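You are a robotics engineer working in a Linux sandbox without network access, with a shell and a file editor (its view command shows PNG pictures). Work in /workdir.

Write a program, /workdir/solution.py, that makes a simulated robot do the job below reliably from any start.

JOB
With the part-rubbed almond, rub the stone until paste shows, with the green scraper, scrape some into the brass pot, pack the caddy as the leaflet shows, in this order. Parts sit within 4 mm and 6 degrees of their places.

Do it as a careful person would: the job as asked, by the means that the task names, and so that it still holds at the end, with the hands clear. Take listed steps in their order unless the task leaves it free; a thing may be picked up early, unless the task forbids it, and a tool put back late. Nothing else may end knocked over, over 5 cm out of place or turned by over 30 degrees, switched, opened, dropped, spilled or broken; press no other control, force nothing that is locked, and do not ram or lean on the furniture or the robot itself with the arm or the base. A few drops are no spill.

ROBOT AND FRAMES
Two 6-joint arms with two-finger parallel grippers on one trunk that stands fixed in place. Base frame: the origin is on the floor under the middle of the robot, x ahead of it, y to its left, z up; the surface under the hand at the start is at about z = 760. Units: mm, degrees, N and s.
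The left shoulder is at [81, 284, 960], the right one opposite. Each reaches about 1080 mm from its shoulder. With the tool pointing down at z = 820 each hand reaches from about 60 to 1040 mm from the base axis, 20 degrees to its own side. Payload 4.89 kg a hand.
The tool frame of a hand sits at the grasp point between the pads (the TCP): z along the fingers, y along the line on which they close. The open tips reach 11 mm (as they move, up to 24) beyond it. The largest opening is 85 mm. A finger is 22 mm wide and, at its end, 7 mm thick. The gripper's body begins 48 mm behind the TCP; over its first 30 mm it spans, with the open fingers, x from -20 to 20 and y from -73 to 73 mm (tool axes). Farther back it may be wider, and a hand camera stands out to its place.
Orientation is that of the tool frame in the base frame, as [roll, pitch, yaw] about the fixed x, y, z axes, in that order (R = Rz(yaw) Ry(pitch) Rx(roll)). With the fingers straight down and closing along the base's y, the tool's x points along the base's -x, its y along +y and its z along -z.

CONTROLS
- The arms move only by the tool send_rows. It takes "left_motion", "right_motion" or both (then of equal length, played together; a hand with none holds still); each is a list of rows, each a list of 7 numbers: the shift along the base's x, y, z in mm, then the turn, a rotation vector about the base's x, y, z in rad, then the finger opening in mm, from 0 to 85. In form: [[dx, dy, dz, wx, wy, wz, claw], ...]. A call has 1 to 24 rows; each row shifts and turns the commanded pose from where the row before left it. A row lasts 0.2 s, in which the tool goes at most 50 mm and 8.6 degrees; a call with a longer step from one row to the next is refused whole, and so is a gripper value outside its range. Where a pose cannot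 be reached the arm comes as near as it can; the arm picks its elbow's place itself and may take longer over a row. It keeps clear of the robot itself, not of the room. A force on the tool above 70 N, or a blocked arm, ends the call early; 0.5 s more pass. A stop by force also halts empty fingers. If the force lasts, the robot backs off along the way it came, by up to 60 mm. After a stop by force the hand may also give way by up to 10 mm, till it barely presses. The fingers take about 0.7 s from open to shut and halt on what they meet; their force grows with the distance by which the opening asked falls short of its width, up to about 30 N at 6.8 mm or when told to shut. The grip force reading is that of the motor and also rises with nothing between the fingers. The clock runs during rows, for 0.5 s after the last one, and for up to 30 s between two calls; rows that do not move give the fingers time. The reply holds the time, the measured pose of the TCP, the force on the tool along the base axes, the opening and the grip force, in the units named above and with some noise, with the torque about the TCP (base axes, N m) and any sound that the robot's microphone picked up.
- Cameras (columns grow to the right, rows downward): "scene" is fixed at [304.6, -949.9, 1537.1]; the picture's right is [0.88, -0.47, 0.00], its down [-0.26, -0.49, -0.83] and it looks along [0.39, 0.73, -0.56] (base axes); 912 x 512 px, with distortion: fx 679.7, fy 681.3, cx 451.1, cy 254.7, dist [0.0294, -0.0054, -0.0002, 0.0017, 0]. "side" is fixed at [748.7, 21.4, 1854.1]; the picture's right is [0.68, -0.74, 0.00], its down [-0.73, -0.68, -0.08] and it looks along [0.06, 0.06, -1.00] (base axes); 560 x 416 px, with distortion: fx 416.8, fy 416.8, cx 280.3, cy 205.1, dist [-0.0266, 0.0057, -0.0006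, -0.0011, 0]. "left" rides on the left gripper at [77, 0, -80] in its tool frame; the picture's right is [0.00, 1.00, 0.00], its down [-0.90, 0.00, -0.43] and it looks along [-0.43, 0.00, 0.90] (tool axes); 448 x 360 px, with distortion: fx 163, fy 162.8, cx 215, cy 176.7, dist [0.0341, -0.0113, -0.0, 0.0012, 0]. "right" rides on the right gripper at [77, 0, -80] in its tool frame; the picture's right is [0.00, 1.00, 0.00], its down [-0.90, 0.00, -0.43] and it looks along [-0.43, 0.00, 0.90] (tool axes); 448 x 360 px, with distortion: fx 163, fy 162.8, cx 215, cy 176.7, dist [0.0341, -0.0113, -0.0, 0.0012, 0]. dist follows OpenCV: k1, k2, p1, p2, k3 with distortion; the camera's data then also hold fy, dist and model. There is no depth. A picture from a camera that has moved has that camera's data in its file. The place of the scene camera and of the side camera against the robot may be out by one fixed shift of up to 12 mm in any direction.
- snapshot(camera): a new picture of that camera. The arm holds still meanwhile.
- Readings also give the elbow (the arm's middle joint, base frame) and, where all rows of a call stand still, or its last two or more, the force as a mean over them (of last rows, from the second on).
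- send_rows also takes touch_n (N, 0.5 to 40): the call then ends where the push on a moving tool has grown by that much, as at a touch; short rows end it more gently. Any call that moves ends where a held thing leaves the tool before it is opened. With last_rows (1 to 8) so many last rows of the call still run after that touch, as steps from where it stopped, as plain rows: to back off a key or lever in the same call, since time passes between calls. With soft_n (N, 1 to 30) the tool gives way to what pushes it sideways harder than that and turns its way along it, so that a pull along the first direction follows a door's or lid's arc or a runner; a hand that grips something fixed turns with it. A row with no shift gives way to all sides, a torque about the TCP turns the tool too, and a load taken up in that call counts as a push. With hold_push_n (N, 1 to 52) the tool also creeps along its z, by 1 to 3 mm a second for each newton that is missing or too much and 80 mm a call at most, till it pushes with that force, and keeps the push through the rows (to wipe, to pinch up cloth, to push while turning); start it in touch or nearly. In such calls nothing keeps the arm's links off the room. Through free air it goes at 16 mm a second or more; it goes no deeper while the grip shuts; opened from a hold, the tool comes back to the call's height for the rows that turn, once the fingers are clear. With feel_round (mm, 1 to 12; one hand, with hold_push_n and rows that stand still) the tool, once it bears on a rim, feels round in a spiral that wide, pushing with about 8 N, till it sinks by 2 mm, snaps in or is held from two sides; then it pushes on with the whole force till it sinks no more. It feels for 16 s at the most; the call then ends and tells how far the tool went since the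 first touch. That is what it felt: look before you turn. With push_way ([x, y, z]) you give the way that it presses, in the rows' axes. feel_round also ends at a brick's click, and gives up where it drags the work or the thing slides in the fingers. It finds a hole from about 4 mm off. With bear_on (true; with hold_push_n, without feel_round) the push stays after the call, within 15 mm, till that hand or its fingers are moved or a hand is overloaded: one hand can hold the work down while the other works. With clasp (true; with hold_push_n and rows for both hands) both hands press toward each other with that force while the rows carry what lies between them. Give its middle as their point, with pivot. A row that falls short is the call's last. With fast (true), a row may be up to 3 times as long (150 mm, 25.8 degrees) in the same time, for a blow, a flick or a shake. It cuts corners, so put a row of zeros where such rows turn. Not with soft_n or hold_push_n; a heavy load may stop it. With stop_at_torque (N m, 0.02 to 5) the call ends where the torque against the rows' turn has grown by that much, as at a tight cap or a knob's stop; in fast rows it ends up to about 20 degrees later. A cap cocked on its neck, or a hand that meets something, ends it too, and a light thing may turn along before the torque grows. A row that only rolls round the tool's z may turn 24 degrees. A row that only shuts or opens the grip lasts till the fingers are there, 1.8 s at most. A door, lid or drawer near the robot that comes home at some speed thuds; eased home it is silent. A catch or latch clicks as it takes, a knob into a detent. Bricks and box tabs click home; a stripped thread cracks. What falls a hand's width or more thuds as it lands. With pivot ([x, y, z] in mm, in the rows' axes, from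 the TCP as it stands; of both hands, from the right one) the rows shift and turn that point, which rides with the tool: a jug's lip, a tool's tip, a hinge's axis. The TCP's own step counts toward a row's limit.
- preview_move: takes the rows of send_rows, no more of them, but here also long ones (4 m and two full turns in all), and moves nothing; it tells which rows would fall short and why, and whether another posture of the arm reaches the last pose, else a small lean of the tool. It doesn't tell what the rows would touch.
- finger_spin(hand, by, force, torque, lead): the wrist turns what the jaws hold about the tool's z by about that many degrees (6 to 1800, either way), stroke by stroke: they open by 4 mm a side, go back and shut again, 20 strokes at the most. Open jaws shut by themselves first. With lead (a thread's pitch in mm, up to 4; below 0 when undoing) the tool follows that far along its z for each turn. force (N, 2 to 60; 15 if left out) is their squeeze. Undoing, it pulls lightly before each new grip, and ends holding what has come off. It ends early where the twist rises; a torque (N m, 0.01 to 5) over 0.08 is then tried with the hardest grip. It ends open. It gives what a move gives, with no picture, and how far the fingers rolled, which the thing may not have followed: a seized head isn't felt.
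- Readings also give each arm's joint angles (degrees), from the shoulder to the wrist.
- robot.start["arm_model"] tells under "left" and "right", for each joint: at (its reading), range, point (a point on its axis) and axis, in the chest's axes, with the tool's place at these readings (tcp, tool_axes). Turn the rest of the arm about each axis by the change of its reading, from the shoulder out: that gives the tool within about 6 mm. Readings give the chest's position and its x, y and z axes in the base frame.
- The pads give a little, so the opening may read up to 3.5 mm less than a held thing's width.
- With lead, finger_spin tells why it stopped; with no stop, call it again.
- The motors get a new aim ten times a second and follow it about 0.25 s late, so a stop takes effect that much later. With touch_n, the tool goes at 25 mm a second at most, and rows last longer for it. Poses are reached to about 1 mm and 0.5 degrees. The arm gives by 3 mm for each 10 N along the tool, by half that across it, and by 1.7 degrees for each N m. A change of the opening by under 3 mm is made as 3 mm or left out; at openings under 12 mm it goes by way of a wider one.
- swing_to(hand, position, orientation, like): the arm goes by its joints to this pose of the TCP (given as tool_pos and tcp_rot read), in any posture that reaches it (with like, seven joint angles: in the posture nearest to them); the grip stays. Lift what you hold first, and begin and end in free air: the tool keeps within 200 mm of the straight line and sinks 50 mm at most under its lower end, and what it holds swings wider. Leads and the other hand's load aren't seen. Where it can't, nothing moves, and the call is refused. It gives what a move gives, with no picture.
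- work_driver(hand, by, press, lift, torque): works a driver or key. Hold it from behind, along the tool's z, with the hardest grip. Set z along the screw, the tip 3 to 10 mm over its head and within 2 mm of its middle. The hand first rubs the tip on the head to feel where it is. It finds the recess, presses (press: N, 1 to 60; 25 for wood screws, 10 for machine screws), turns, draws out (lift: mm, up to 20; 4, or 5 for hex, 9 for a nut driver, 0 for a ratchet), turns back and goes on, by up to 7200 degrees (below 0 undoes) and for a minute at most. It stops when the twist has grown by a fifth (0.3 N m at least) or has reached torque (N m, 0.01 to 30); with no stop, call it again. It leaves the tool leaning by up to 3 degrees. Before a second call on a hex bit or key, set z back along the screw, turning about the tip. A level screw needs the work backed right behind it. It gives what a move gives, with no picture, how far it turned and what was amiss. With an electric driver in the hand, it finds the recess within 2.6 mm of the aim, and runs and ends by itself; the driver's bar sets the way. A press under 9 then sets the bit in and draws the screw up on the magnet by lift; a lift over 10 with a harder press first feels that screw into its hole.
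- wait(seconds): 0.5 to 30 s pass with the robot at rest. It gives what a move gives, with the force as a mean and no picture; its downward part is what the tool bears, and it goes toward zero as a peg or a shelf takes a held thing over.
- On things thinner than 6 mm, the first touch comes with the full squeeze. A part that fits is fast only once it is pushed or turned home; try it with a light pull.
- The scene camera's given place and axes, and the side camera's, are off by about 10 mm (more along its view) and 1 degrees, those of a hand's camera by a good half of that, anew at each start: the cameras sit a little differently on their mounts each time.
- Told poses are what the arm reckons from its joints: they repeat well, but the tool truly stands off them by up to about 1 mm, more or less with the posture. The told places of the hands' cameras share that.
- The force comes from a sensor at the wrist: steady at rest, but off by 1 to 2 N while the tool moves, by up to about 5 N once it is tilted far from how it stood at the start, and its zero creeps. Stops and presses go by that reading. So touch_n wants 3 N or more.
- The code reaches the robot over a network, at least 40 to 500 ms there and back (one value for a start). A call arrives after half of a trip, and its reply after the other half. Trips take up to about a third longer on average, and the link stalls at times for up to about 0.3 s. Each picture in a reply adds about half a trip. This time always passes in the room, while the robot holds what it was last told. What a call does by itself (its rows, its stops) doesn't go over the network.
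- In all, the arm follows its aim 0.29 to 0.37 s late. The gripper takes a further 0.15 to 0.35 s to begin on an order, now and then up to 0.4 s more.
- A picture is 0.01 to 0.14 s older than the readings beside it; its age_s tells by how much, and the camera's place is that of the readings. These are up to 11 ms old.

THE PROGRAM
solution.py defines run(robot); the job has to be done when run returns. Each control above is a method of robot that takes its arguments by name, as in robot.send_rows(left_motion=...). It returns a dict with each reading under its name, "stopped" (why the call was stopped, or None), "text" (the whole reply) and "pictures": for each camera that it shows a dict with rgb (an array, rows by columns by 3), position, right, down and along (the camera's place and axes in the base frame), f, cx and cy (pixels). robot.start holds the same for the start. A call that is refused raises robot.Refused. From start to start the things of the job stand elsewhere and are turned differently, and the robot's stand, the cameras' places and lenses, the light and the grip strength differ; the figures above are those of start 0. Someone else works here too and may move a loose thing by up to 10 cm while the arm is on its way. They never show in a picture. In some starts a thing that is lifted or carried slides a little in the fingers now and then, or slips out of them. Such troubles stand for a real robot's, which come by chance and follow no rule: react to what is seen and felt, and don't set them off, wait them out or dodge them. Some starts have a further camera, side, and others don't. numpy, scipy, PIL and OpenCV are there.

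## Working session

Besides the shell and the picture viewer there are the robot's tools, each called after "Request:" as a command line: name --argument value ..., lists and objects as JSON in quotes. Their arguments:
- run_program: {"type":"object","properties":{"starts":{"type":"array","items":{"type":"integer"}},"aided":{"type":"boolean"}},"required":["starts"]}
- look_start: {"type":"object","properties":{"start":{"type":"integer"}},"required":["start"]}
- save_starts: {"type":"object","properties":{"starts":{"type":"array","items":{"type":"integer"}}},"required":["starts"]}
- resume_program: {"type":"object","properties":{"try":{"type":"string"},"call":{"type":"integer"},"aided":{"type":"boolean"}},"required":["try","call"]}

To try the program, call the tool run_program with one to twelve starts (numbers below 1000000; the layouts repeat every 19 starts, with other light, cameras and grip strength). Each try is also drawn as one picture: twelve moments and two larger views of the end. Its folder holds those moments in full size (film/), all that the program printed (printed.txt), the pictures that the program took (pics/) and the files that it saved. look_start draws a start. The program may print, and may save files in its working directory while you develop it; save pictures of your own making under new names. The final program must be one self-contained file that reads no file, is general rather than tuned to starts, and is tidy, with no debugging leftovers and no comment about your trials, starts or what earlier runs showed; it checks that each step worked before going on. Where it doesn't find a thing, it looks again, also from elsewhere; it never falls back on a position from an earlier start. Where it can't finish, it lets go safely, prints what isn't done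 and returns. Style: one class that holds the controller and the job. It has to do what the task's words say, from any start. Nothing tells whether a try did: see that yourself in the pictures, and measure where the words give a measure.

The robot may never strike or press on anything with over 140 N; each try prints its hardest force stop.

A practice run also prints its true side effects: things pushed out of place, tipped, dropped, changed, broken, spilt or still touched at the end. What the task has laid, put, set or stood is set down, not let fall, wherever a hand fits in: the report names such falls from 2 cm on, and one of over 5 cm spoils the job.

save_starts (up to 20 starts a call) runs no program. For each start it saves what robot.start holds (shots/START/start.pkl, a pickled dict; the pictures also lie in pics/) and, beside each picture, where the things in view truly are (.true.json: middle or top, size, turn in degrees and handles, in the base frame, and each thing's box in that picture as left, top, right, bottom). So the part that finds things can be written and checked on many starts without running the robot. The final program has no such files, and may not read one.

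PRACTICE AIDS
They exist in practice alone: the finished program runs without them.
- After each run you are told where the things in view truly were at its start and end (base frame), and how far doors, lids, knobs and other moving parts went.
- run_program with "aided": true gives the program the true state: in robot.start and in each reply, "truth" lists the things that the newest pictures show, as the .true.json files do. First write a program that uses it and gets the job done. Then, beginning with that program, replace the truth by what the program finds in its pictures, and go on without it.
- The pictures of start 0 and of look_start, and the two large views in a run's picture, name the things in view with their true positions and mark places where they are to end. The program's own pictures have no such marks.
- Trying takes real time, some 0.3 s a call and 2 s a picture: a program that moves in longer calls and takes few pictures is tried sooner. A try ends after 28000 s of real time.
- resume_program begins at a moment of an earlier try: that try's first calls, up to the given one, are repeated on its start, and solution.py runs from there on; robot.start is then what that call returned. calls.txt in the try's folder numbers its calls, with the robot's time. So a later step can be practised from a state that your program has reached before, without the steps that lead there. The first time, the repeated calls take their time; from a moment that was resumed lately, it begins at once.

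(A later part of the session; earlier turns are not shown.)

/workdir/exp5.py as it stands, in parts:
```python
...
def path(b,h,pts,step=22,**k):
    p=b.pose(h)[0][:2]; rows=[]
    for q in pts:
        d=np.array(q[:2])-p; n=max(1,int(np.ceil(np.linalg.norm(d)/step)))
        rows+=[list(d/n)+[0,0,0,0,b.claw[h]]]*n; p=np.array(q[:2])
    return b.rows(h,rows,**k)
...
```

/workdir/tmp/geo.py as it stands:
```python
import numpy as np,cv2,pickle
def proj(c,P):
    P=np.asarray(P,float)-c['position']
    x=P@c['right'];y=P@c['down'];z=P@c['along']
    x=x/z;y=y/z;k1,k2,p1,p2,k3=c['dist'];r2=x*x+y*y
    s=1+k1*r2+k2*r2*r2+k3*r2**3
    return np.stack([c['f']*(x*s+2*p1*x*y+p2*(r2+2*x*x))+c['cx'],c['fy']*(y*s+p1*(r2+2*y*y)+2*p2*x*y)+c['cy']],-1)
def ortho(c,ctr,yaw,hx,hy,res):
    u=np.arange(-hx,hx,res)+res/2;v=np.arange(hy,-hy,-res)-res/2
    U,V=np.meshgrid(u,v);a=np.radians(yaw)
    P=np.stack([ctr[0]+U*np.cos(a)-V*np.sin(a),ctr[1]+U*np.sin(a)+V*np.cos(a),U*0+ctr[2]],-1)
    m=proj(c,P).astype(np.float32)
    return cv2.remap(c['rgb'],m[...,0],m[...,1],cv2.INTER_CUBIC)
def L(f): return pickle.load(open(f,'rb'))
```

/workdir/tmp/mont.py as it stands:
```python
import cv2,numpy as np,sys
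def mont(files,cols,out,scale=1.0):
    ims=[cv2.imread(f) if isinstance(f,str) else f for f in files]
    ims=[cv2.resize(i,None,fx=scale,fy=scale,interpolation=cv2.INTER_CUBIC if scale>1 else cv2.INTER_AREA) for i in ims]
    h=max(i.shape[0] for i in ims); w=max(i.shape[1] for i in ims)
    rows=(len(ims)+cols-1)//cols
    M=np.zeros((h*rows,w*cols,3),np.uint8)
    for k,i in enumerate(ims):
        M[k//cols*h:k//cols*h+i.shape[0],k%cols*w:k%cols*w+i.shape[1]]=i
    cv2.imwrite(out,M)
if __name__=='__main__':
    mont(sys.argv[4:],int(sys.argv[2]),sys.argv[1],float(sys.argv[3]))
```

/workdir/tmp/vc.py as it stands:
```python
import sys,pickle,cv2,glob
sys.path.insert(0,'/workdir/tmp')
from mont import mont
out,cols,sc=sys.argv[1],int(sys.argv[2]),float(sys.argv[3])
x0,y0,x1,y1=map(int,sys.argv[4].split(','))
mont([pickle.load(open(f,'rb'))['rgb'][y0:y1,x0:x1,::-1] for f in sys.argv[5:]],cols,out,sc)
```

Request:
run_program --starts '[13]' --aided true

```text
start 13: the program ran to its end; ended at 196 s after 124 calls; force stops 0; side effects: none; picture: runs/039_start13/film.png
truly, at the start (base frame, mm): part-rubbed almond middle [886.0, -120.0, 779.0], turned 136.0 degrees; rubbing stone middle [892.0, -106.0, 769.0], turned -102.0 degrees; green scraper middle [664.0, 46.0, 767.0], turned 155.0 degrees; brass pot middle [835.0, -297.0, 773.0], turned -98.0 degrees; teak caddy middle [643.0, -166.0, 769.0], turned -113.0 degrees; face-pack spatula middle [704.0, -491.0, 764.0], turned 0.0 degrees; sandalwood stick middle [676.0, 114.0, 768.0], turned 177.0 degrees; turmeric root middle [706.0, 183.0, 767.0], turned 5.0 degrees; nutmeg middle [699.0, 224.0, 769.0], turned -16.0 degrees; pot lid middle [699.0, -404.0, 773.0], turned -99.0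 degrees; almond middle [790.0, 202.0, 764.0], turned 30.0 degrees; small steel bowl middle [837.0, -414.0, 775.0], turned -90.0 degrees; almond middle [820.0, 120.0, 768.0], turned 105.0 degrees; almond middle [838.0, 132.0, 768.0], turned 80.0 degrees; wide steel bowl middle [835.0, 116.0, 776.0], turned -90.0 degrees; almond middle [835.0, 102.0, 768.0], turned -70.0 degrees
truly, at the end (base frame, mm): part-rubbed almond middle [886.0, -120.0, 779.0], turned 136.0 degrees; rubbing stone middle [892.0, -106.0, 769.0], turned -102.0 degrees; green scraper middle [664.0, 46.0, 767.0], turned 155.0 degrees; brass pot middle [835.0, -297.0, 773.0], turned -98.0 degrees; teak caddy middle [643.0, -166.0, 769.0], turned -113.0 degrees; face-pack spatula middle [704.0, -491.0, 764.0], turned 0.0 degrees; sandalwood stick middle [676.0, 114.0, 768.0], turned 177.0 degrees; turmeric root middle [706.0, 183.0, 767.0], turned 5.0 degrees; nutmeg middle [699.0, 224.0, 769.0], turned -16.0 degrees; pot lid middle [699.0, -404.0, 773.0], turned -99.0 degrees; small steel bowl middle [837.0, -414.0, 775.0], turned -90.0 degrees; teaspoon middle [847.0, -544.0, 767.0], turned -4.0 degrees; lid middle [893.0, -628.0, 800.0], turned -90.0 degrees; little glass jar middle [893.0, -628.0, 781.0], turned -90.0 degrees; steel tumbler middle [1023.0, -588.0, 805.0], turned -90.0 degrees; sponge middle [853.0, -789.0, 776.0]
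65 -35 769.8 [-0.3, 0.1, -0.1]
115 24 772.3 [-0.3, 0.3, -0.1]
54 30 774.1999999999999 [-0.4, 0.3, 0.6]
-135 0 775.9 [-0.2, 0.6, 0.9]
-135 40 775.8 [-0.4, -0.4, 1.2]
-135 -38 775.5999999999999 [-0.1, 0.1, 0.3]
-22 -38 775.5 [-0.2, -0.2, 0.0]
table 759.8 [-0.2, 0.5, 0.8]
```

```bash
cd /workdir; python3 tmp/vc.py tmp/o.png 4 2.0 125,55,305,215 runs/039_start13/v01[1-9]*.pkl runs/039_start13/v02[0-6]*.pkl; python3 tmp/vc.py tmp/o2.png 4 2.0 125,55,305,215 runs/039_start13/v02[7-9]*.pkl runs/039_start13/v03*.pkl
```

```text
(no output)
```

View /workdir/tmp/o.png

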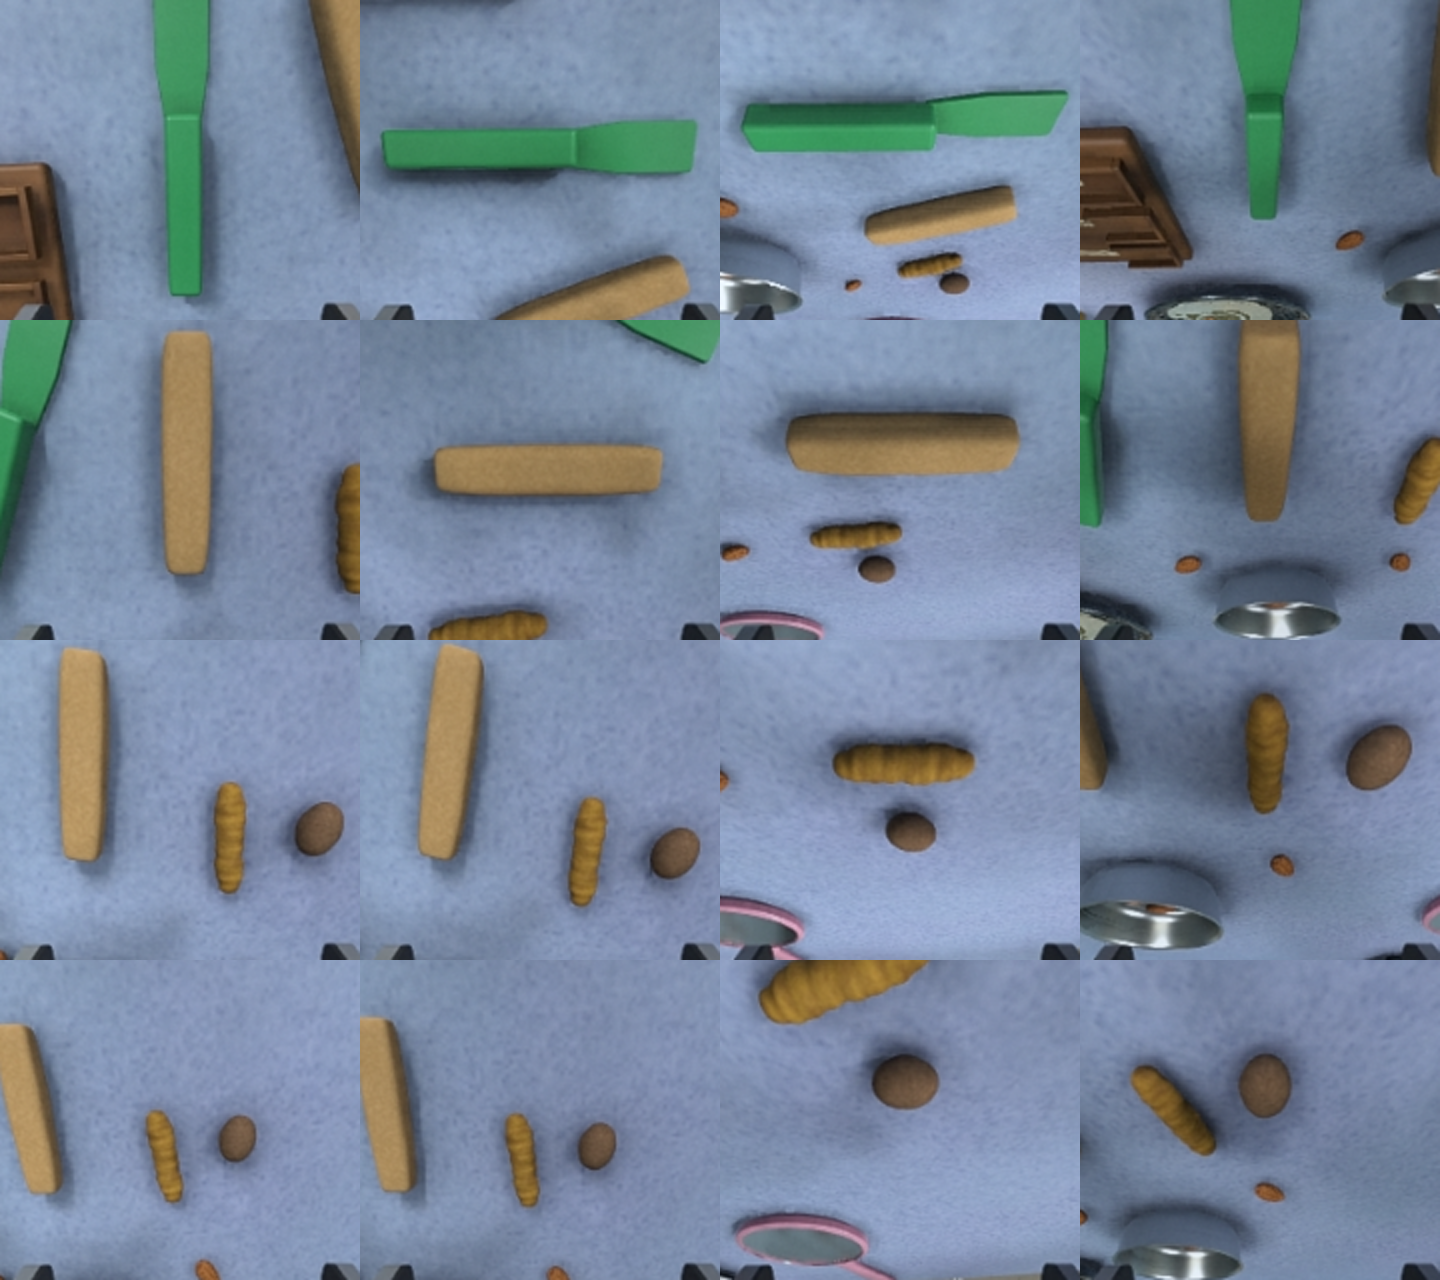

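View /workdir/tmp/o2.png

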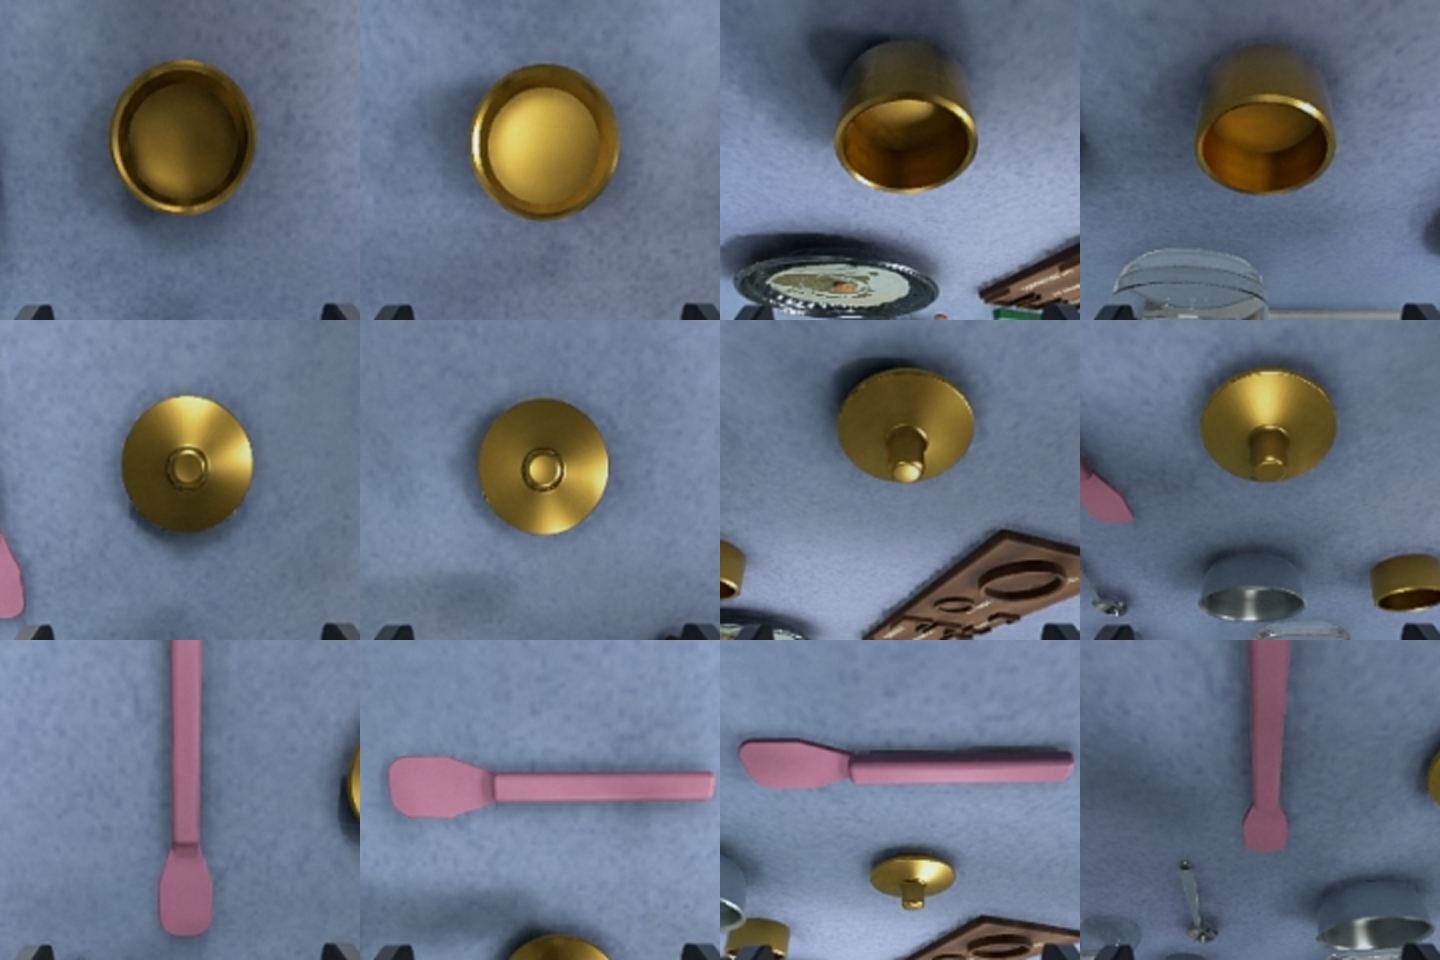

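```bash
cd /workdir; cat > tmp/cad2.py <<'E'
import sys; sys.path.insert(0,'tmp')
from geo import *
import glob
from scipy.optimize import least_squares
from scipy.spatial.transform import Rotation as Rot
from scipy import ndimage as ni
np.set_printoptions(precision=2,suppress=True,linewidth=160)
C=[L(f) for f in sorted(glob.glob('runs/039_start13/v*caddy.pkl'))]
lab=np.array([[-76,39],[-79,0],[-97,-40],[4,-39],[40,1],[110,-27]],float); wid=[56,56,47,53,43,36]
def fix(c,m):
    A=np.stack([c['right'],c['down'],c['along']],1); d=dict(c); d['position']=c['position']+A@m[:3]
    A=A@Rot.from_rotvec(np.radians(m[3:6])).as_matrix(); d['right'],d['down'],d['along']=A.T
    return d
pose=np.array([643,-166,-113.]); U=Rot.from_euler('z',pose[2],degrees=True).as_matrix()
def W(uv): return np.array([*pose[:2],770])+U@[*uv,0]
m=np.zeros(6)
for rnd in range(3):
    obs=[]
    for i,c in enumerate(C):
        c=fix(c,m)
        for j in range(6):
            uv=lab[j].copy(); ok=True
            for it in range(6):
                mg=9 if it<3 and rnd==0 else 3.5
                o=ortho(c,W(uv),pose[2],wid[j]/2+mg,4.5+mg,.5).astype(float)+1
                wood=(o[...,0]>o[...,2]*1.05)&(o[...,0]>o[...,1])
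                w=o[...,2]/o[...,0]; w=np.clip(w-np.percentile(w,30)-.03,0,None)*wood
                if w.sum()<1: ok=False;break
                cy,cx=ni.center_of_mass(w); uv+=[(cx+.5-w.shape[1]/2)*.5,-(cy+.5-w.shape[0]/2)*.5]
            if ok and wood.mean()>.995: obs.append((i,j,proj(c,W(uv))))
    def res(x): return np.concatenate([proj(fix(C[i],x[:6]),W(x[6+2*j:8+2*j]))-p for i,j,p in obs])
    s=least_squares(res,np.r_[m,lab.ravel()],loss='soft_l1',f_scale=.4); m=s.x[:6]; lab=s.x[6:].reshape(6,2)
    print(len(obs),m,np.std(s.fun),np.median(abs(s.fun)))
print(lab)
r=s.fun.reshape(-1,2)
for j in range(6): print(j,np.ravel([r[k] for k,o in enumerate(obs) if o[1]==j]))
ims=[np.median([ortho(fix(c,m),[*pose[:2],z],pose[2],160,70,.2) for c in C],0).astype(np.uint8) for z in (770,776)]
cv2.imwrite('tmp/o.png',cv2.convertScaleAbs(np.vstack(ims)[...,::-1],alpha=1.5))
np.save('tmp/m13.npy',m)
E
python3 tmp/cad2.py
```

```text
45 [-2.06  3.71  8.69  0.37 -0.1   0.47] 11.434400895234573 0.1677251019523993
45 [-1.84  3.41  8.66  0.26 -0.18  0.39] 0.5821588732258195 0.1390674042817892
45 [-1.83  3.41  8.66  0.26 -0.18  0.39] 0.5907707645258486 0.14639299580920806
[[-76.71  40.77]
 [-77.56   1.9 ]
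 [-96.97 -37.86]
 [  5.11 -37.41]
 [ 40.62   2.24]
 [108.45 -25.35]]
0 [ 0.11  0.09 -0.74  0.27  0.08 -0.18 -0.23 -0.01  0.09  0.02 -0.04 -0.01  0.1  -0.13  0.01  0.02 -0.71  0.21]
1 [-0.3   0.08 -0.5   0.17  0.14 -0.14  0.13 -0.22  0.    0.3   0.24  0.11  0.57  0.01 -0.22  0.06]
2 [ 0.74  0.11 -0.15 -0.21  0.13  0.24 -0.12 -0.    1.5   0.05]
3 [-0.1  -0.06  1.09  0.08 -2.   -0.54  0.24  0.08 -0.14 -1.1  -0.41 -0.95 -1.29 -0.1   3.7  -0.35]
4 [ 0.24  0.04  0.08  0.19  0.2  -0.2  -0.22  0.01  0.18  0.42 -0.13  0.17  0.39  1.3  -0.04  0.11  0.28 -0.11]
5 [-0.13 -0.02  0.15  0.13 -0.14 -0.18  0.18 -0.06  0.09  0.3  -0.39 -0.01]
```

View /workdir/tmp/o.png

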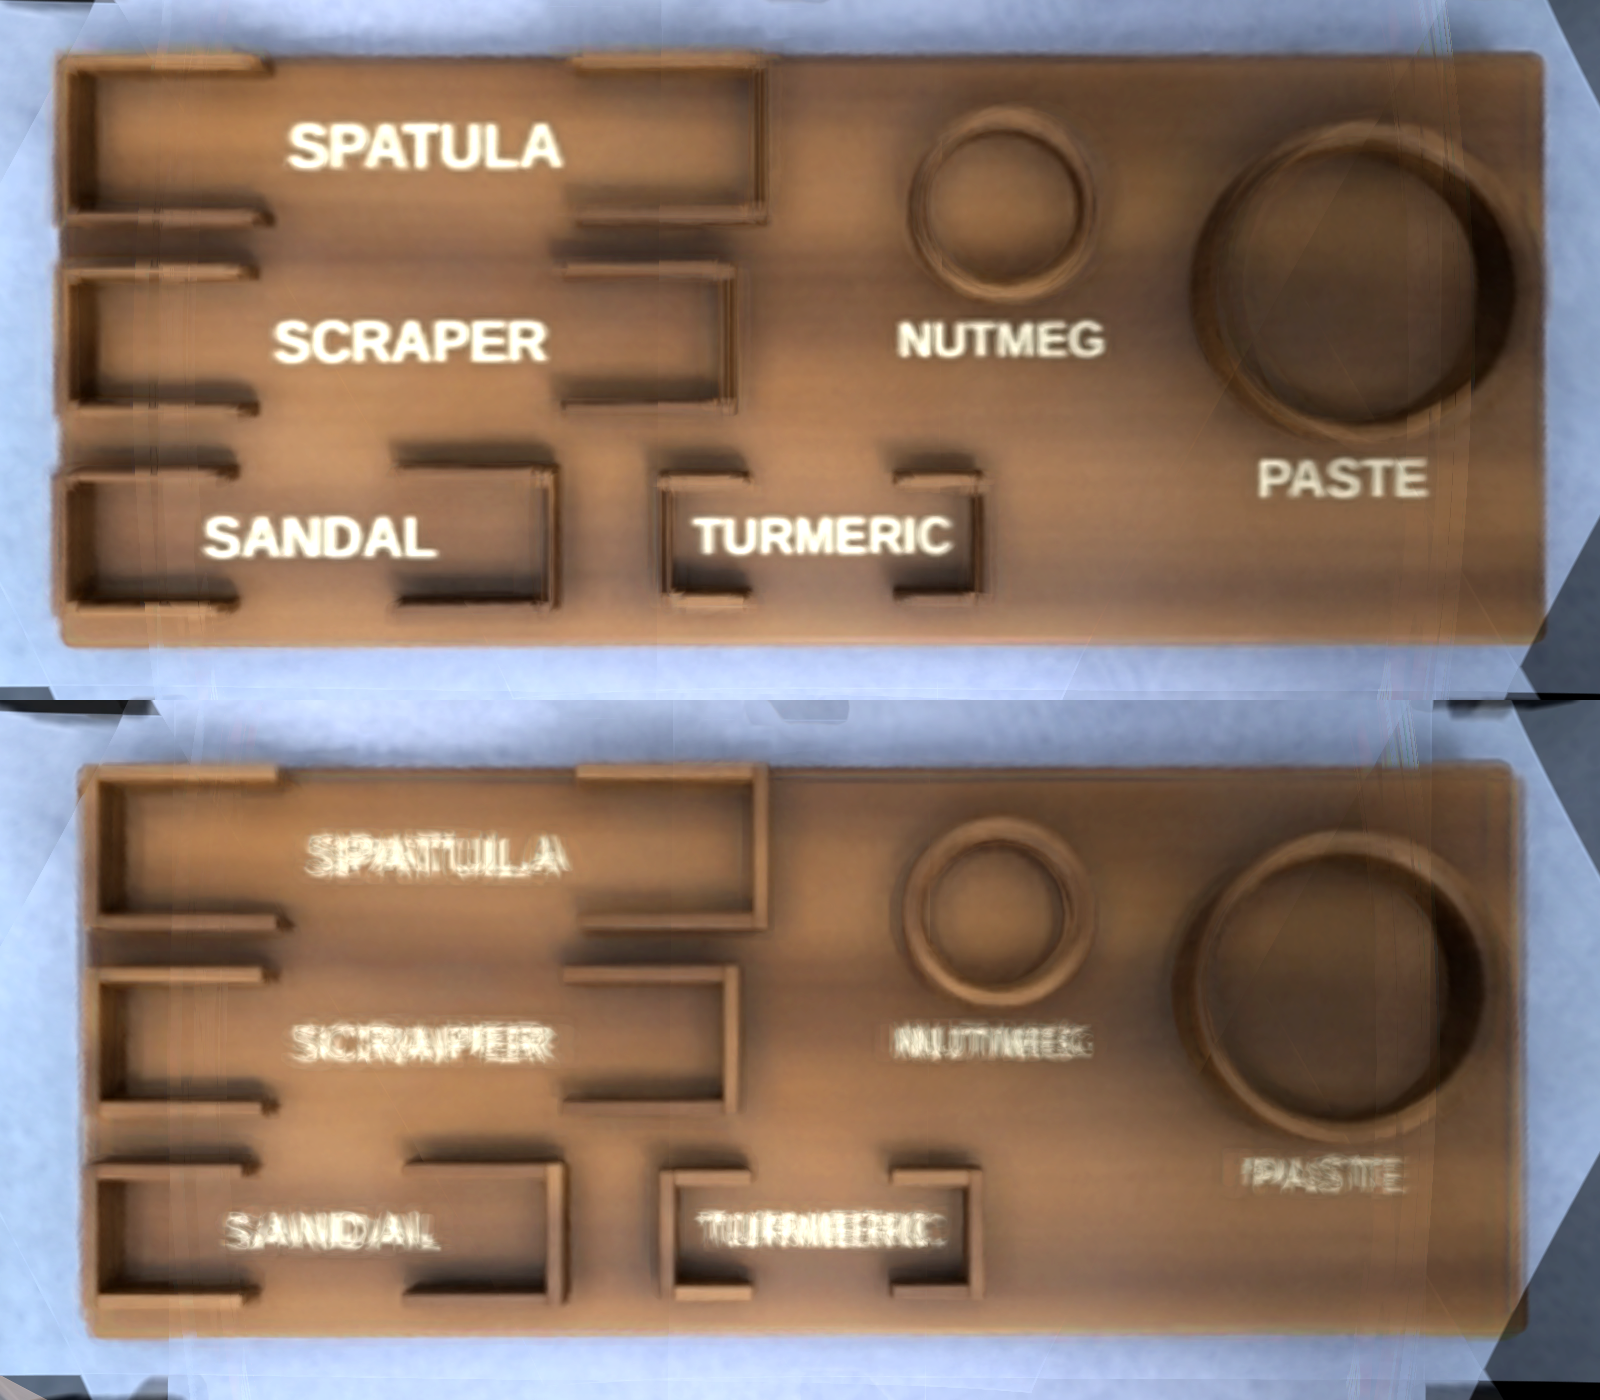

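```bash
cd /workdir; cat > tmp/col.py <<'E'
import sys; sys.path.insert(0,'tmp')
from geo import *
import json,collections
np.set_printoptions(precision=2,suppress=True,linewidth=160)
S=collections.defaultdict(list); tabs=[]
for i in range(19):
    s=L(f'shots/{i}/start.pkl')
    for cam in ('left','right'):
        c=s['pictures'][cam]; T=json.load(open(f'shots/{i}/pics/000_{cam}.true.json'))['things']
        o=ortho(c,[720,c['position'][1],765],0,120,300,3).reshape(-1,3).astype(float); o=o[(o[:,2]>o[:,0]*1.05)&(o.sum(1)>200)]
        tab=np.median(o,0); tabs.append(tab)
        for t in T:
            if 'size' not in t: continue
            px=proj(c,t['centre'])
            if not(30<px[0]<420 and 20<px[1]<(195 if 'stone' not in t['name'] else 260)): continue
            o=ortho(c,t['centre'],t['yaw'],t['size'][0]/2+8,t['size'][1]/2+10,1).astype(np.float32)
            l=np.log((o+4)/(tab+4)); f=np.dstack([l[...,0]-l[...,1],l[...,1]-l[...,2],l.mean(2)])
            d=np.hypot(f[...,0],f[...,1])*(l.mean(2)>-1.3); n=int(t['size'][0]*t['size'][1]*.35)
            S[t['name']].append(np.median(f.reshape(-1,3)[np.argsort(-d.ravel())[:n]],0))
tabs=np.array(tabs); print(tabs.min(0),np.median(tabs,0),tabs.max(0)); l=np.log(tabs); print(np.percentile(l[:,0]-l[:,1],[0,50,100]),np.percentile(l[:,1]-l[:,2],[0,50,100]))
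for n,v in S.items(): print(f'{n:22s}',len(v),np.min(v,0),np.median(v,0),np.max(v,0))
E
python3 tmp/col.py; cat > tmp/c3.py <<'E'
import sys; sys.path.insert(0,'tmp')
from geo import *
import glob
from scipy.spatial.transform import Rotation as Rot
m=np.load('tmp/m13.npy')
def fix(c,m):
    A=np.stack([c['right'],c['down'],c['along']],1); d=dict(c); d['position']=c['position']+A@m[:3]
    A=A@Rot.from_rotvec(np.radians(m[3:6])).as_matrix(); d['right'],d['down'],d['along']=A.T
    return d
def g(n): return fix(L(glob.glob(f'runs/039_start13/v{n:03d}*')[0]),m)
def prof(n,ctr,yaw,hx):
    o=ortho(g(n),ctr,yaw,hx,32,.25).astype(float); tab=np.median(o[:8].reshape(-1,3),0); o/=tab
    s=np.hypot(o[...,0]-o[...,1],o[...,1]-o[...,2]); k=s>.45*np.percentile(s[110:146],70)
    from scipy import ndimage as ni
    lb,_=ni.label(k); k=ni.binary_fill_holes(lb==lb[128,int(hx*4)])
    xs=np.where(k.any(0))[0]; print(n,ctr[2],'x',xs[0]/4-hx,(xs[-1]+1)/4-hx,' '.join(f'{x/4-hx:.0f}:{k[:,x].sum()/4:.1f}' for x in np.linspace(xs[0]+4,xs[-1]-4,22).astype(int)))
prof(12,[664,46,773],155,70);prof(12,[664,46,761],155,70);prof(16,[676,114,772],177,50);prof(36,[704,-491,767],0,70);prof(36,[704,-491,762],0,70);prof(19,[706,183,767],5,32);prof(23,[699,224,768],-16,18);prof(28,[835,-297,785],0,32);prof(32,[699,-404,766],0,32)
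E
python3 tmp/c3.py
```

```text
[128. 141. 159.] [155.5 172.  199.5] [200. 219. 249.]
[-0.17 -0.09 -0.05] [-0.19 -0.14 -0.09]
rubbing stone          33 [ 0.03  0.13 -0.95] [ 0.08  0.29 -0.28] [0.1  0.42 0.14]
green scraper          30 [-0.84  0.56 -0.8 ] [-0.72  0.6  -0.52] [-0.64  0.66 -0.26]
teak caddy             29 [ 0.42  0.52 -0.9 ] [ 0.44  0.55 -0.76] [ 0.45  0.57 -0.55]
face-pack spatula      14 [ 0.42 -0.   -0.07] [ 0.46  0.01 -0.  ] [0.49 0.02 0.1 ]
sandalwood stick       25 [ 0.28  0.51 -0.53] [ 0.3   0.56 -0.15] [0.31 0.58 0.01]
turmeric root          19 [ 0.33  0.71 -0.65] [ 0.36  0.82 -0.4 ] [ 0.38  0.93 -0.32]
nutmeg                 18 [ 0.3   0.32 -0.54] [ 0.33  0.38 -0.45] [ 0.34  0.41 -0.39]
almond                 18 [ 0.4   0.34 -1.04] [ 0.46  0.5  -0.4 ] [ 0.54  0.65 -0.33]
pot lid                13 [ 0.29  1.01 -0.9 ] [ 0.3   1.05 -0.77] [ 0.32  1.09 -0.69]
hand mirror            1 [ 0.21  0.07 -0.01] [ 0.21  0.07 -0.01] [ 0.21  0.07 -0.01]
wide steel bowl        1 [ 0.16  0.23 -0.8 ] [ 0.16  0.23 -0.8 ] [ 0.16  0.23 -0.8 ]
brass pot              1 [ 0.46  1.29 -0.85] [ 0.46  1.29 -0.85] [ 0.46  1.29 -0.85]
12 773 x -60.0 54.75 -59:12.5 -54:13.8 -48:13.8 -43:13.8 -38:13.5 -32:13.5 -27:13.8 -22:14.0 -16:13.8 -11:14.0 -6:14.0 -0:13.8 5:13.8 10:14.0 16:15.2 21:17.0 26:18.2 32:18.5 37:18.2 43:18.5 48:18.5 54:17.5
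12 761 x -65.5 60.0 -64:13.5 -59:15.0 -53:15.0 -47:14.8 -41:15.0 -35:15.0 -30:15.0 -24:15.2 -18:15.2 -12:15.2 -6:15.0 0:15.0 6:15.0 12:15.2 18:16.8 24:18.5 29:20.0 35:20.2 41:20.2 47:20.0 53:20.0 59:19.0
16 772 x -42.75 43.25 -42:13.2 -38:16.0 -34:16.8 -30:17.5 -26:17.8 -22:18.0 -18:18.2 -14:18.0 -10:18.2 -6:18.2 -2:18.2 2:18.2 6:18.2 10:18.2 14:18.5 18:18.0 22:18.0 26:17.5 30:17.5 34:17.0 38:16.2 42:13.2
36 767 x -62.75 60.5 -62:9.0 -56:10.5 -50:10.5 -44:10.5 -39:10.2 -33:10.2 -27:10.2 -22:10.5 -16:10.5 -10:10.5 -4:10.8 2:10.8 7:10.8 13:10.8 19:10.2 24:13.8 30:17.8 36:21.5 42:22.5 48:22.2 53:22.0 59:14.0
36 762 x -65.25 62.75 -64:9.2 -58:10.8 -52:10.8 -46:10.8 -40:10.8 -34:10.8 -28:10.8 -22:10.8 -16:10.8 -10:11.0 -4:11.0 2:11.0 8:11.0 14:11.0 20:10.8 26:14.5 32:18.5 38:22.5 44:23.2 50:23.2 56:22.8 62:14.2
19 767 x -26.75 27.0 -26:7.2 -24:10.5 -21:11.2 -18:13.0 -16:13.8 -14:13.8 -11:14.2 -9:14.0 -6:13.0 -4:13.0 -1:12.8 1:12.5 4:12.8 6:12.2 8:12.2 11:13.5 13:13.2 16:13.0 18:12.5 21:10.8 23:9.2 26:6.5
23 768 x -13.25 11.5 -12:7.5 -11:10.5 -10:12.2 -9:13.8 -8:15.0 -7:16.0 -6:17.0 -5:17.8 -4:18.5 -3:19.0 -2:19.2 -0:19.2 0:19.0 2:18.8 3:18.0 4:17.5 5:17.2 6:16.2 7:14.8 8:13.8 9:12.0 10:9.5
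28 785 x -25.5 26.25 -24:13.5 -22:22.2 -20:28.8 -18:32.5 -15:36.2 -13:40.2 -10:43.2 -8:45.5 -6:46.2 -4:47.0 -1:48.2 1:48.8 4:48.8 6:46.5 8:45.0 11:39.5 13:39.2 16:38.0 18:36.5 20:32.8 22:27.0 25:17.0
32 766 x -26.25 26.5 -25:16.2 -23:25.5 -20:32.0 -18:36.8 -16:41.2 -13:44.8 -11:47.2 -8:49.2 -6:50.8 -4:51.8 -1:52.2 1:52.2 4:51.8 6:50.8 8:49.5 11:47.2 13:44.8 16:41.8 18:37.8 20:33.0 23:26.8 25:17.0
```

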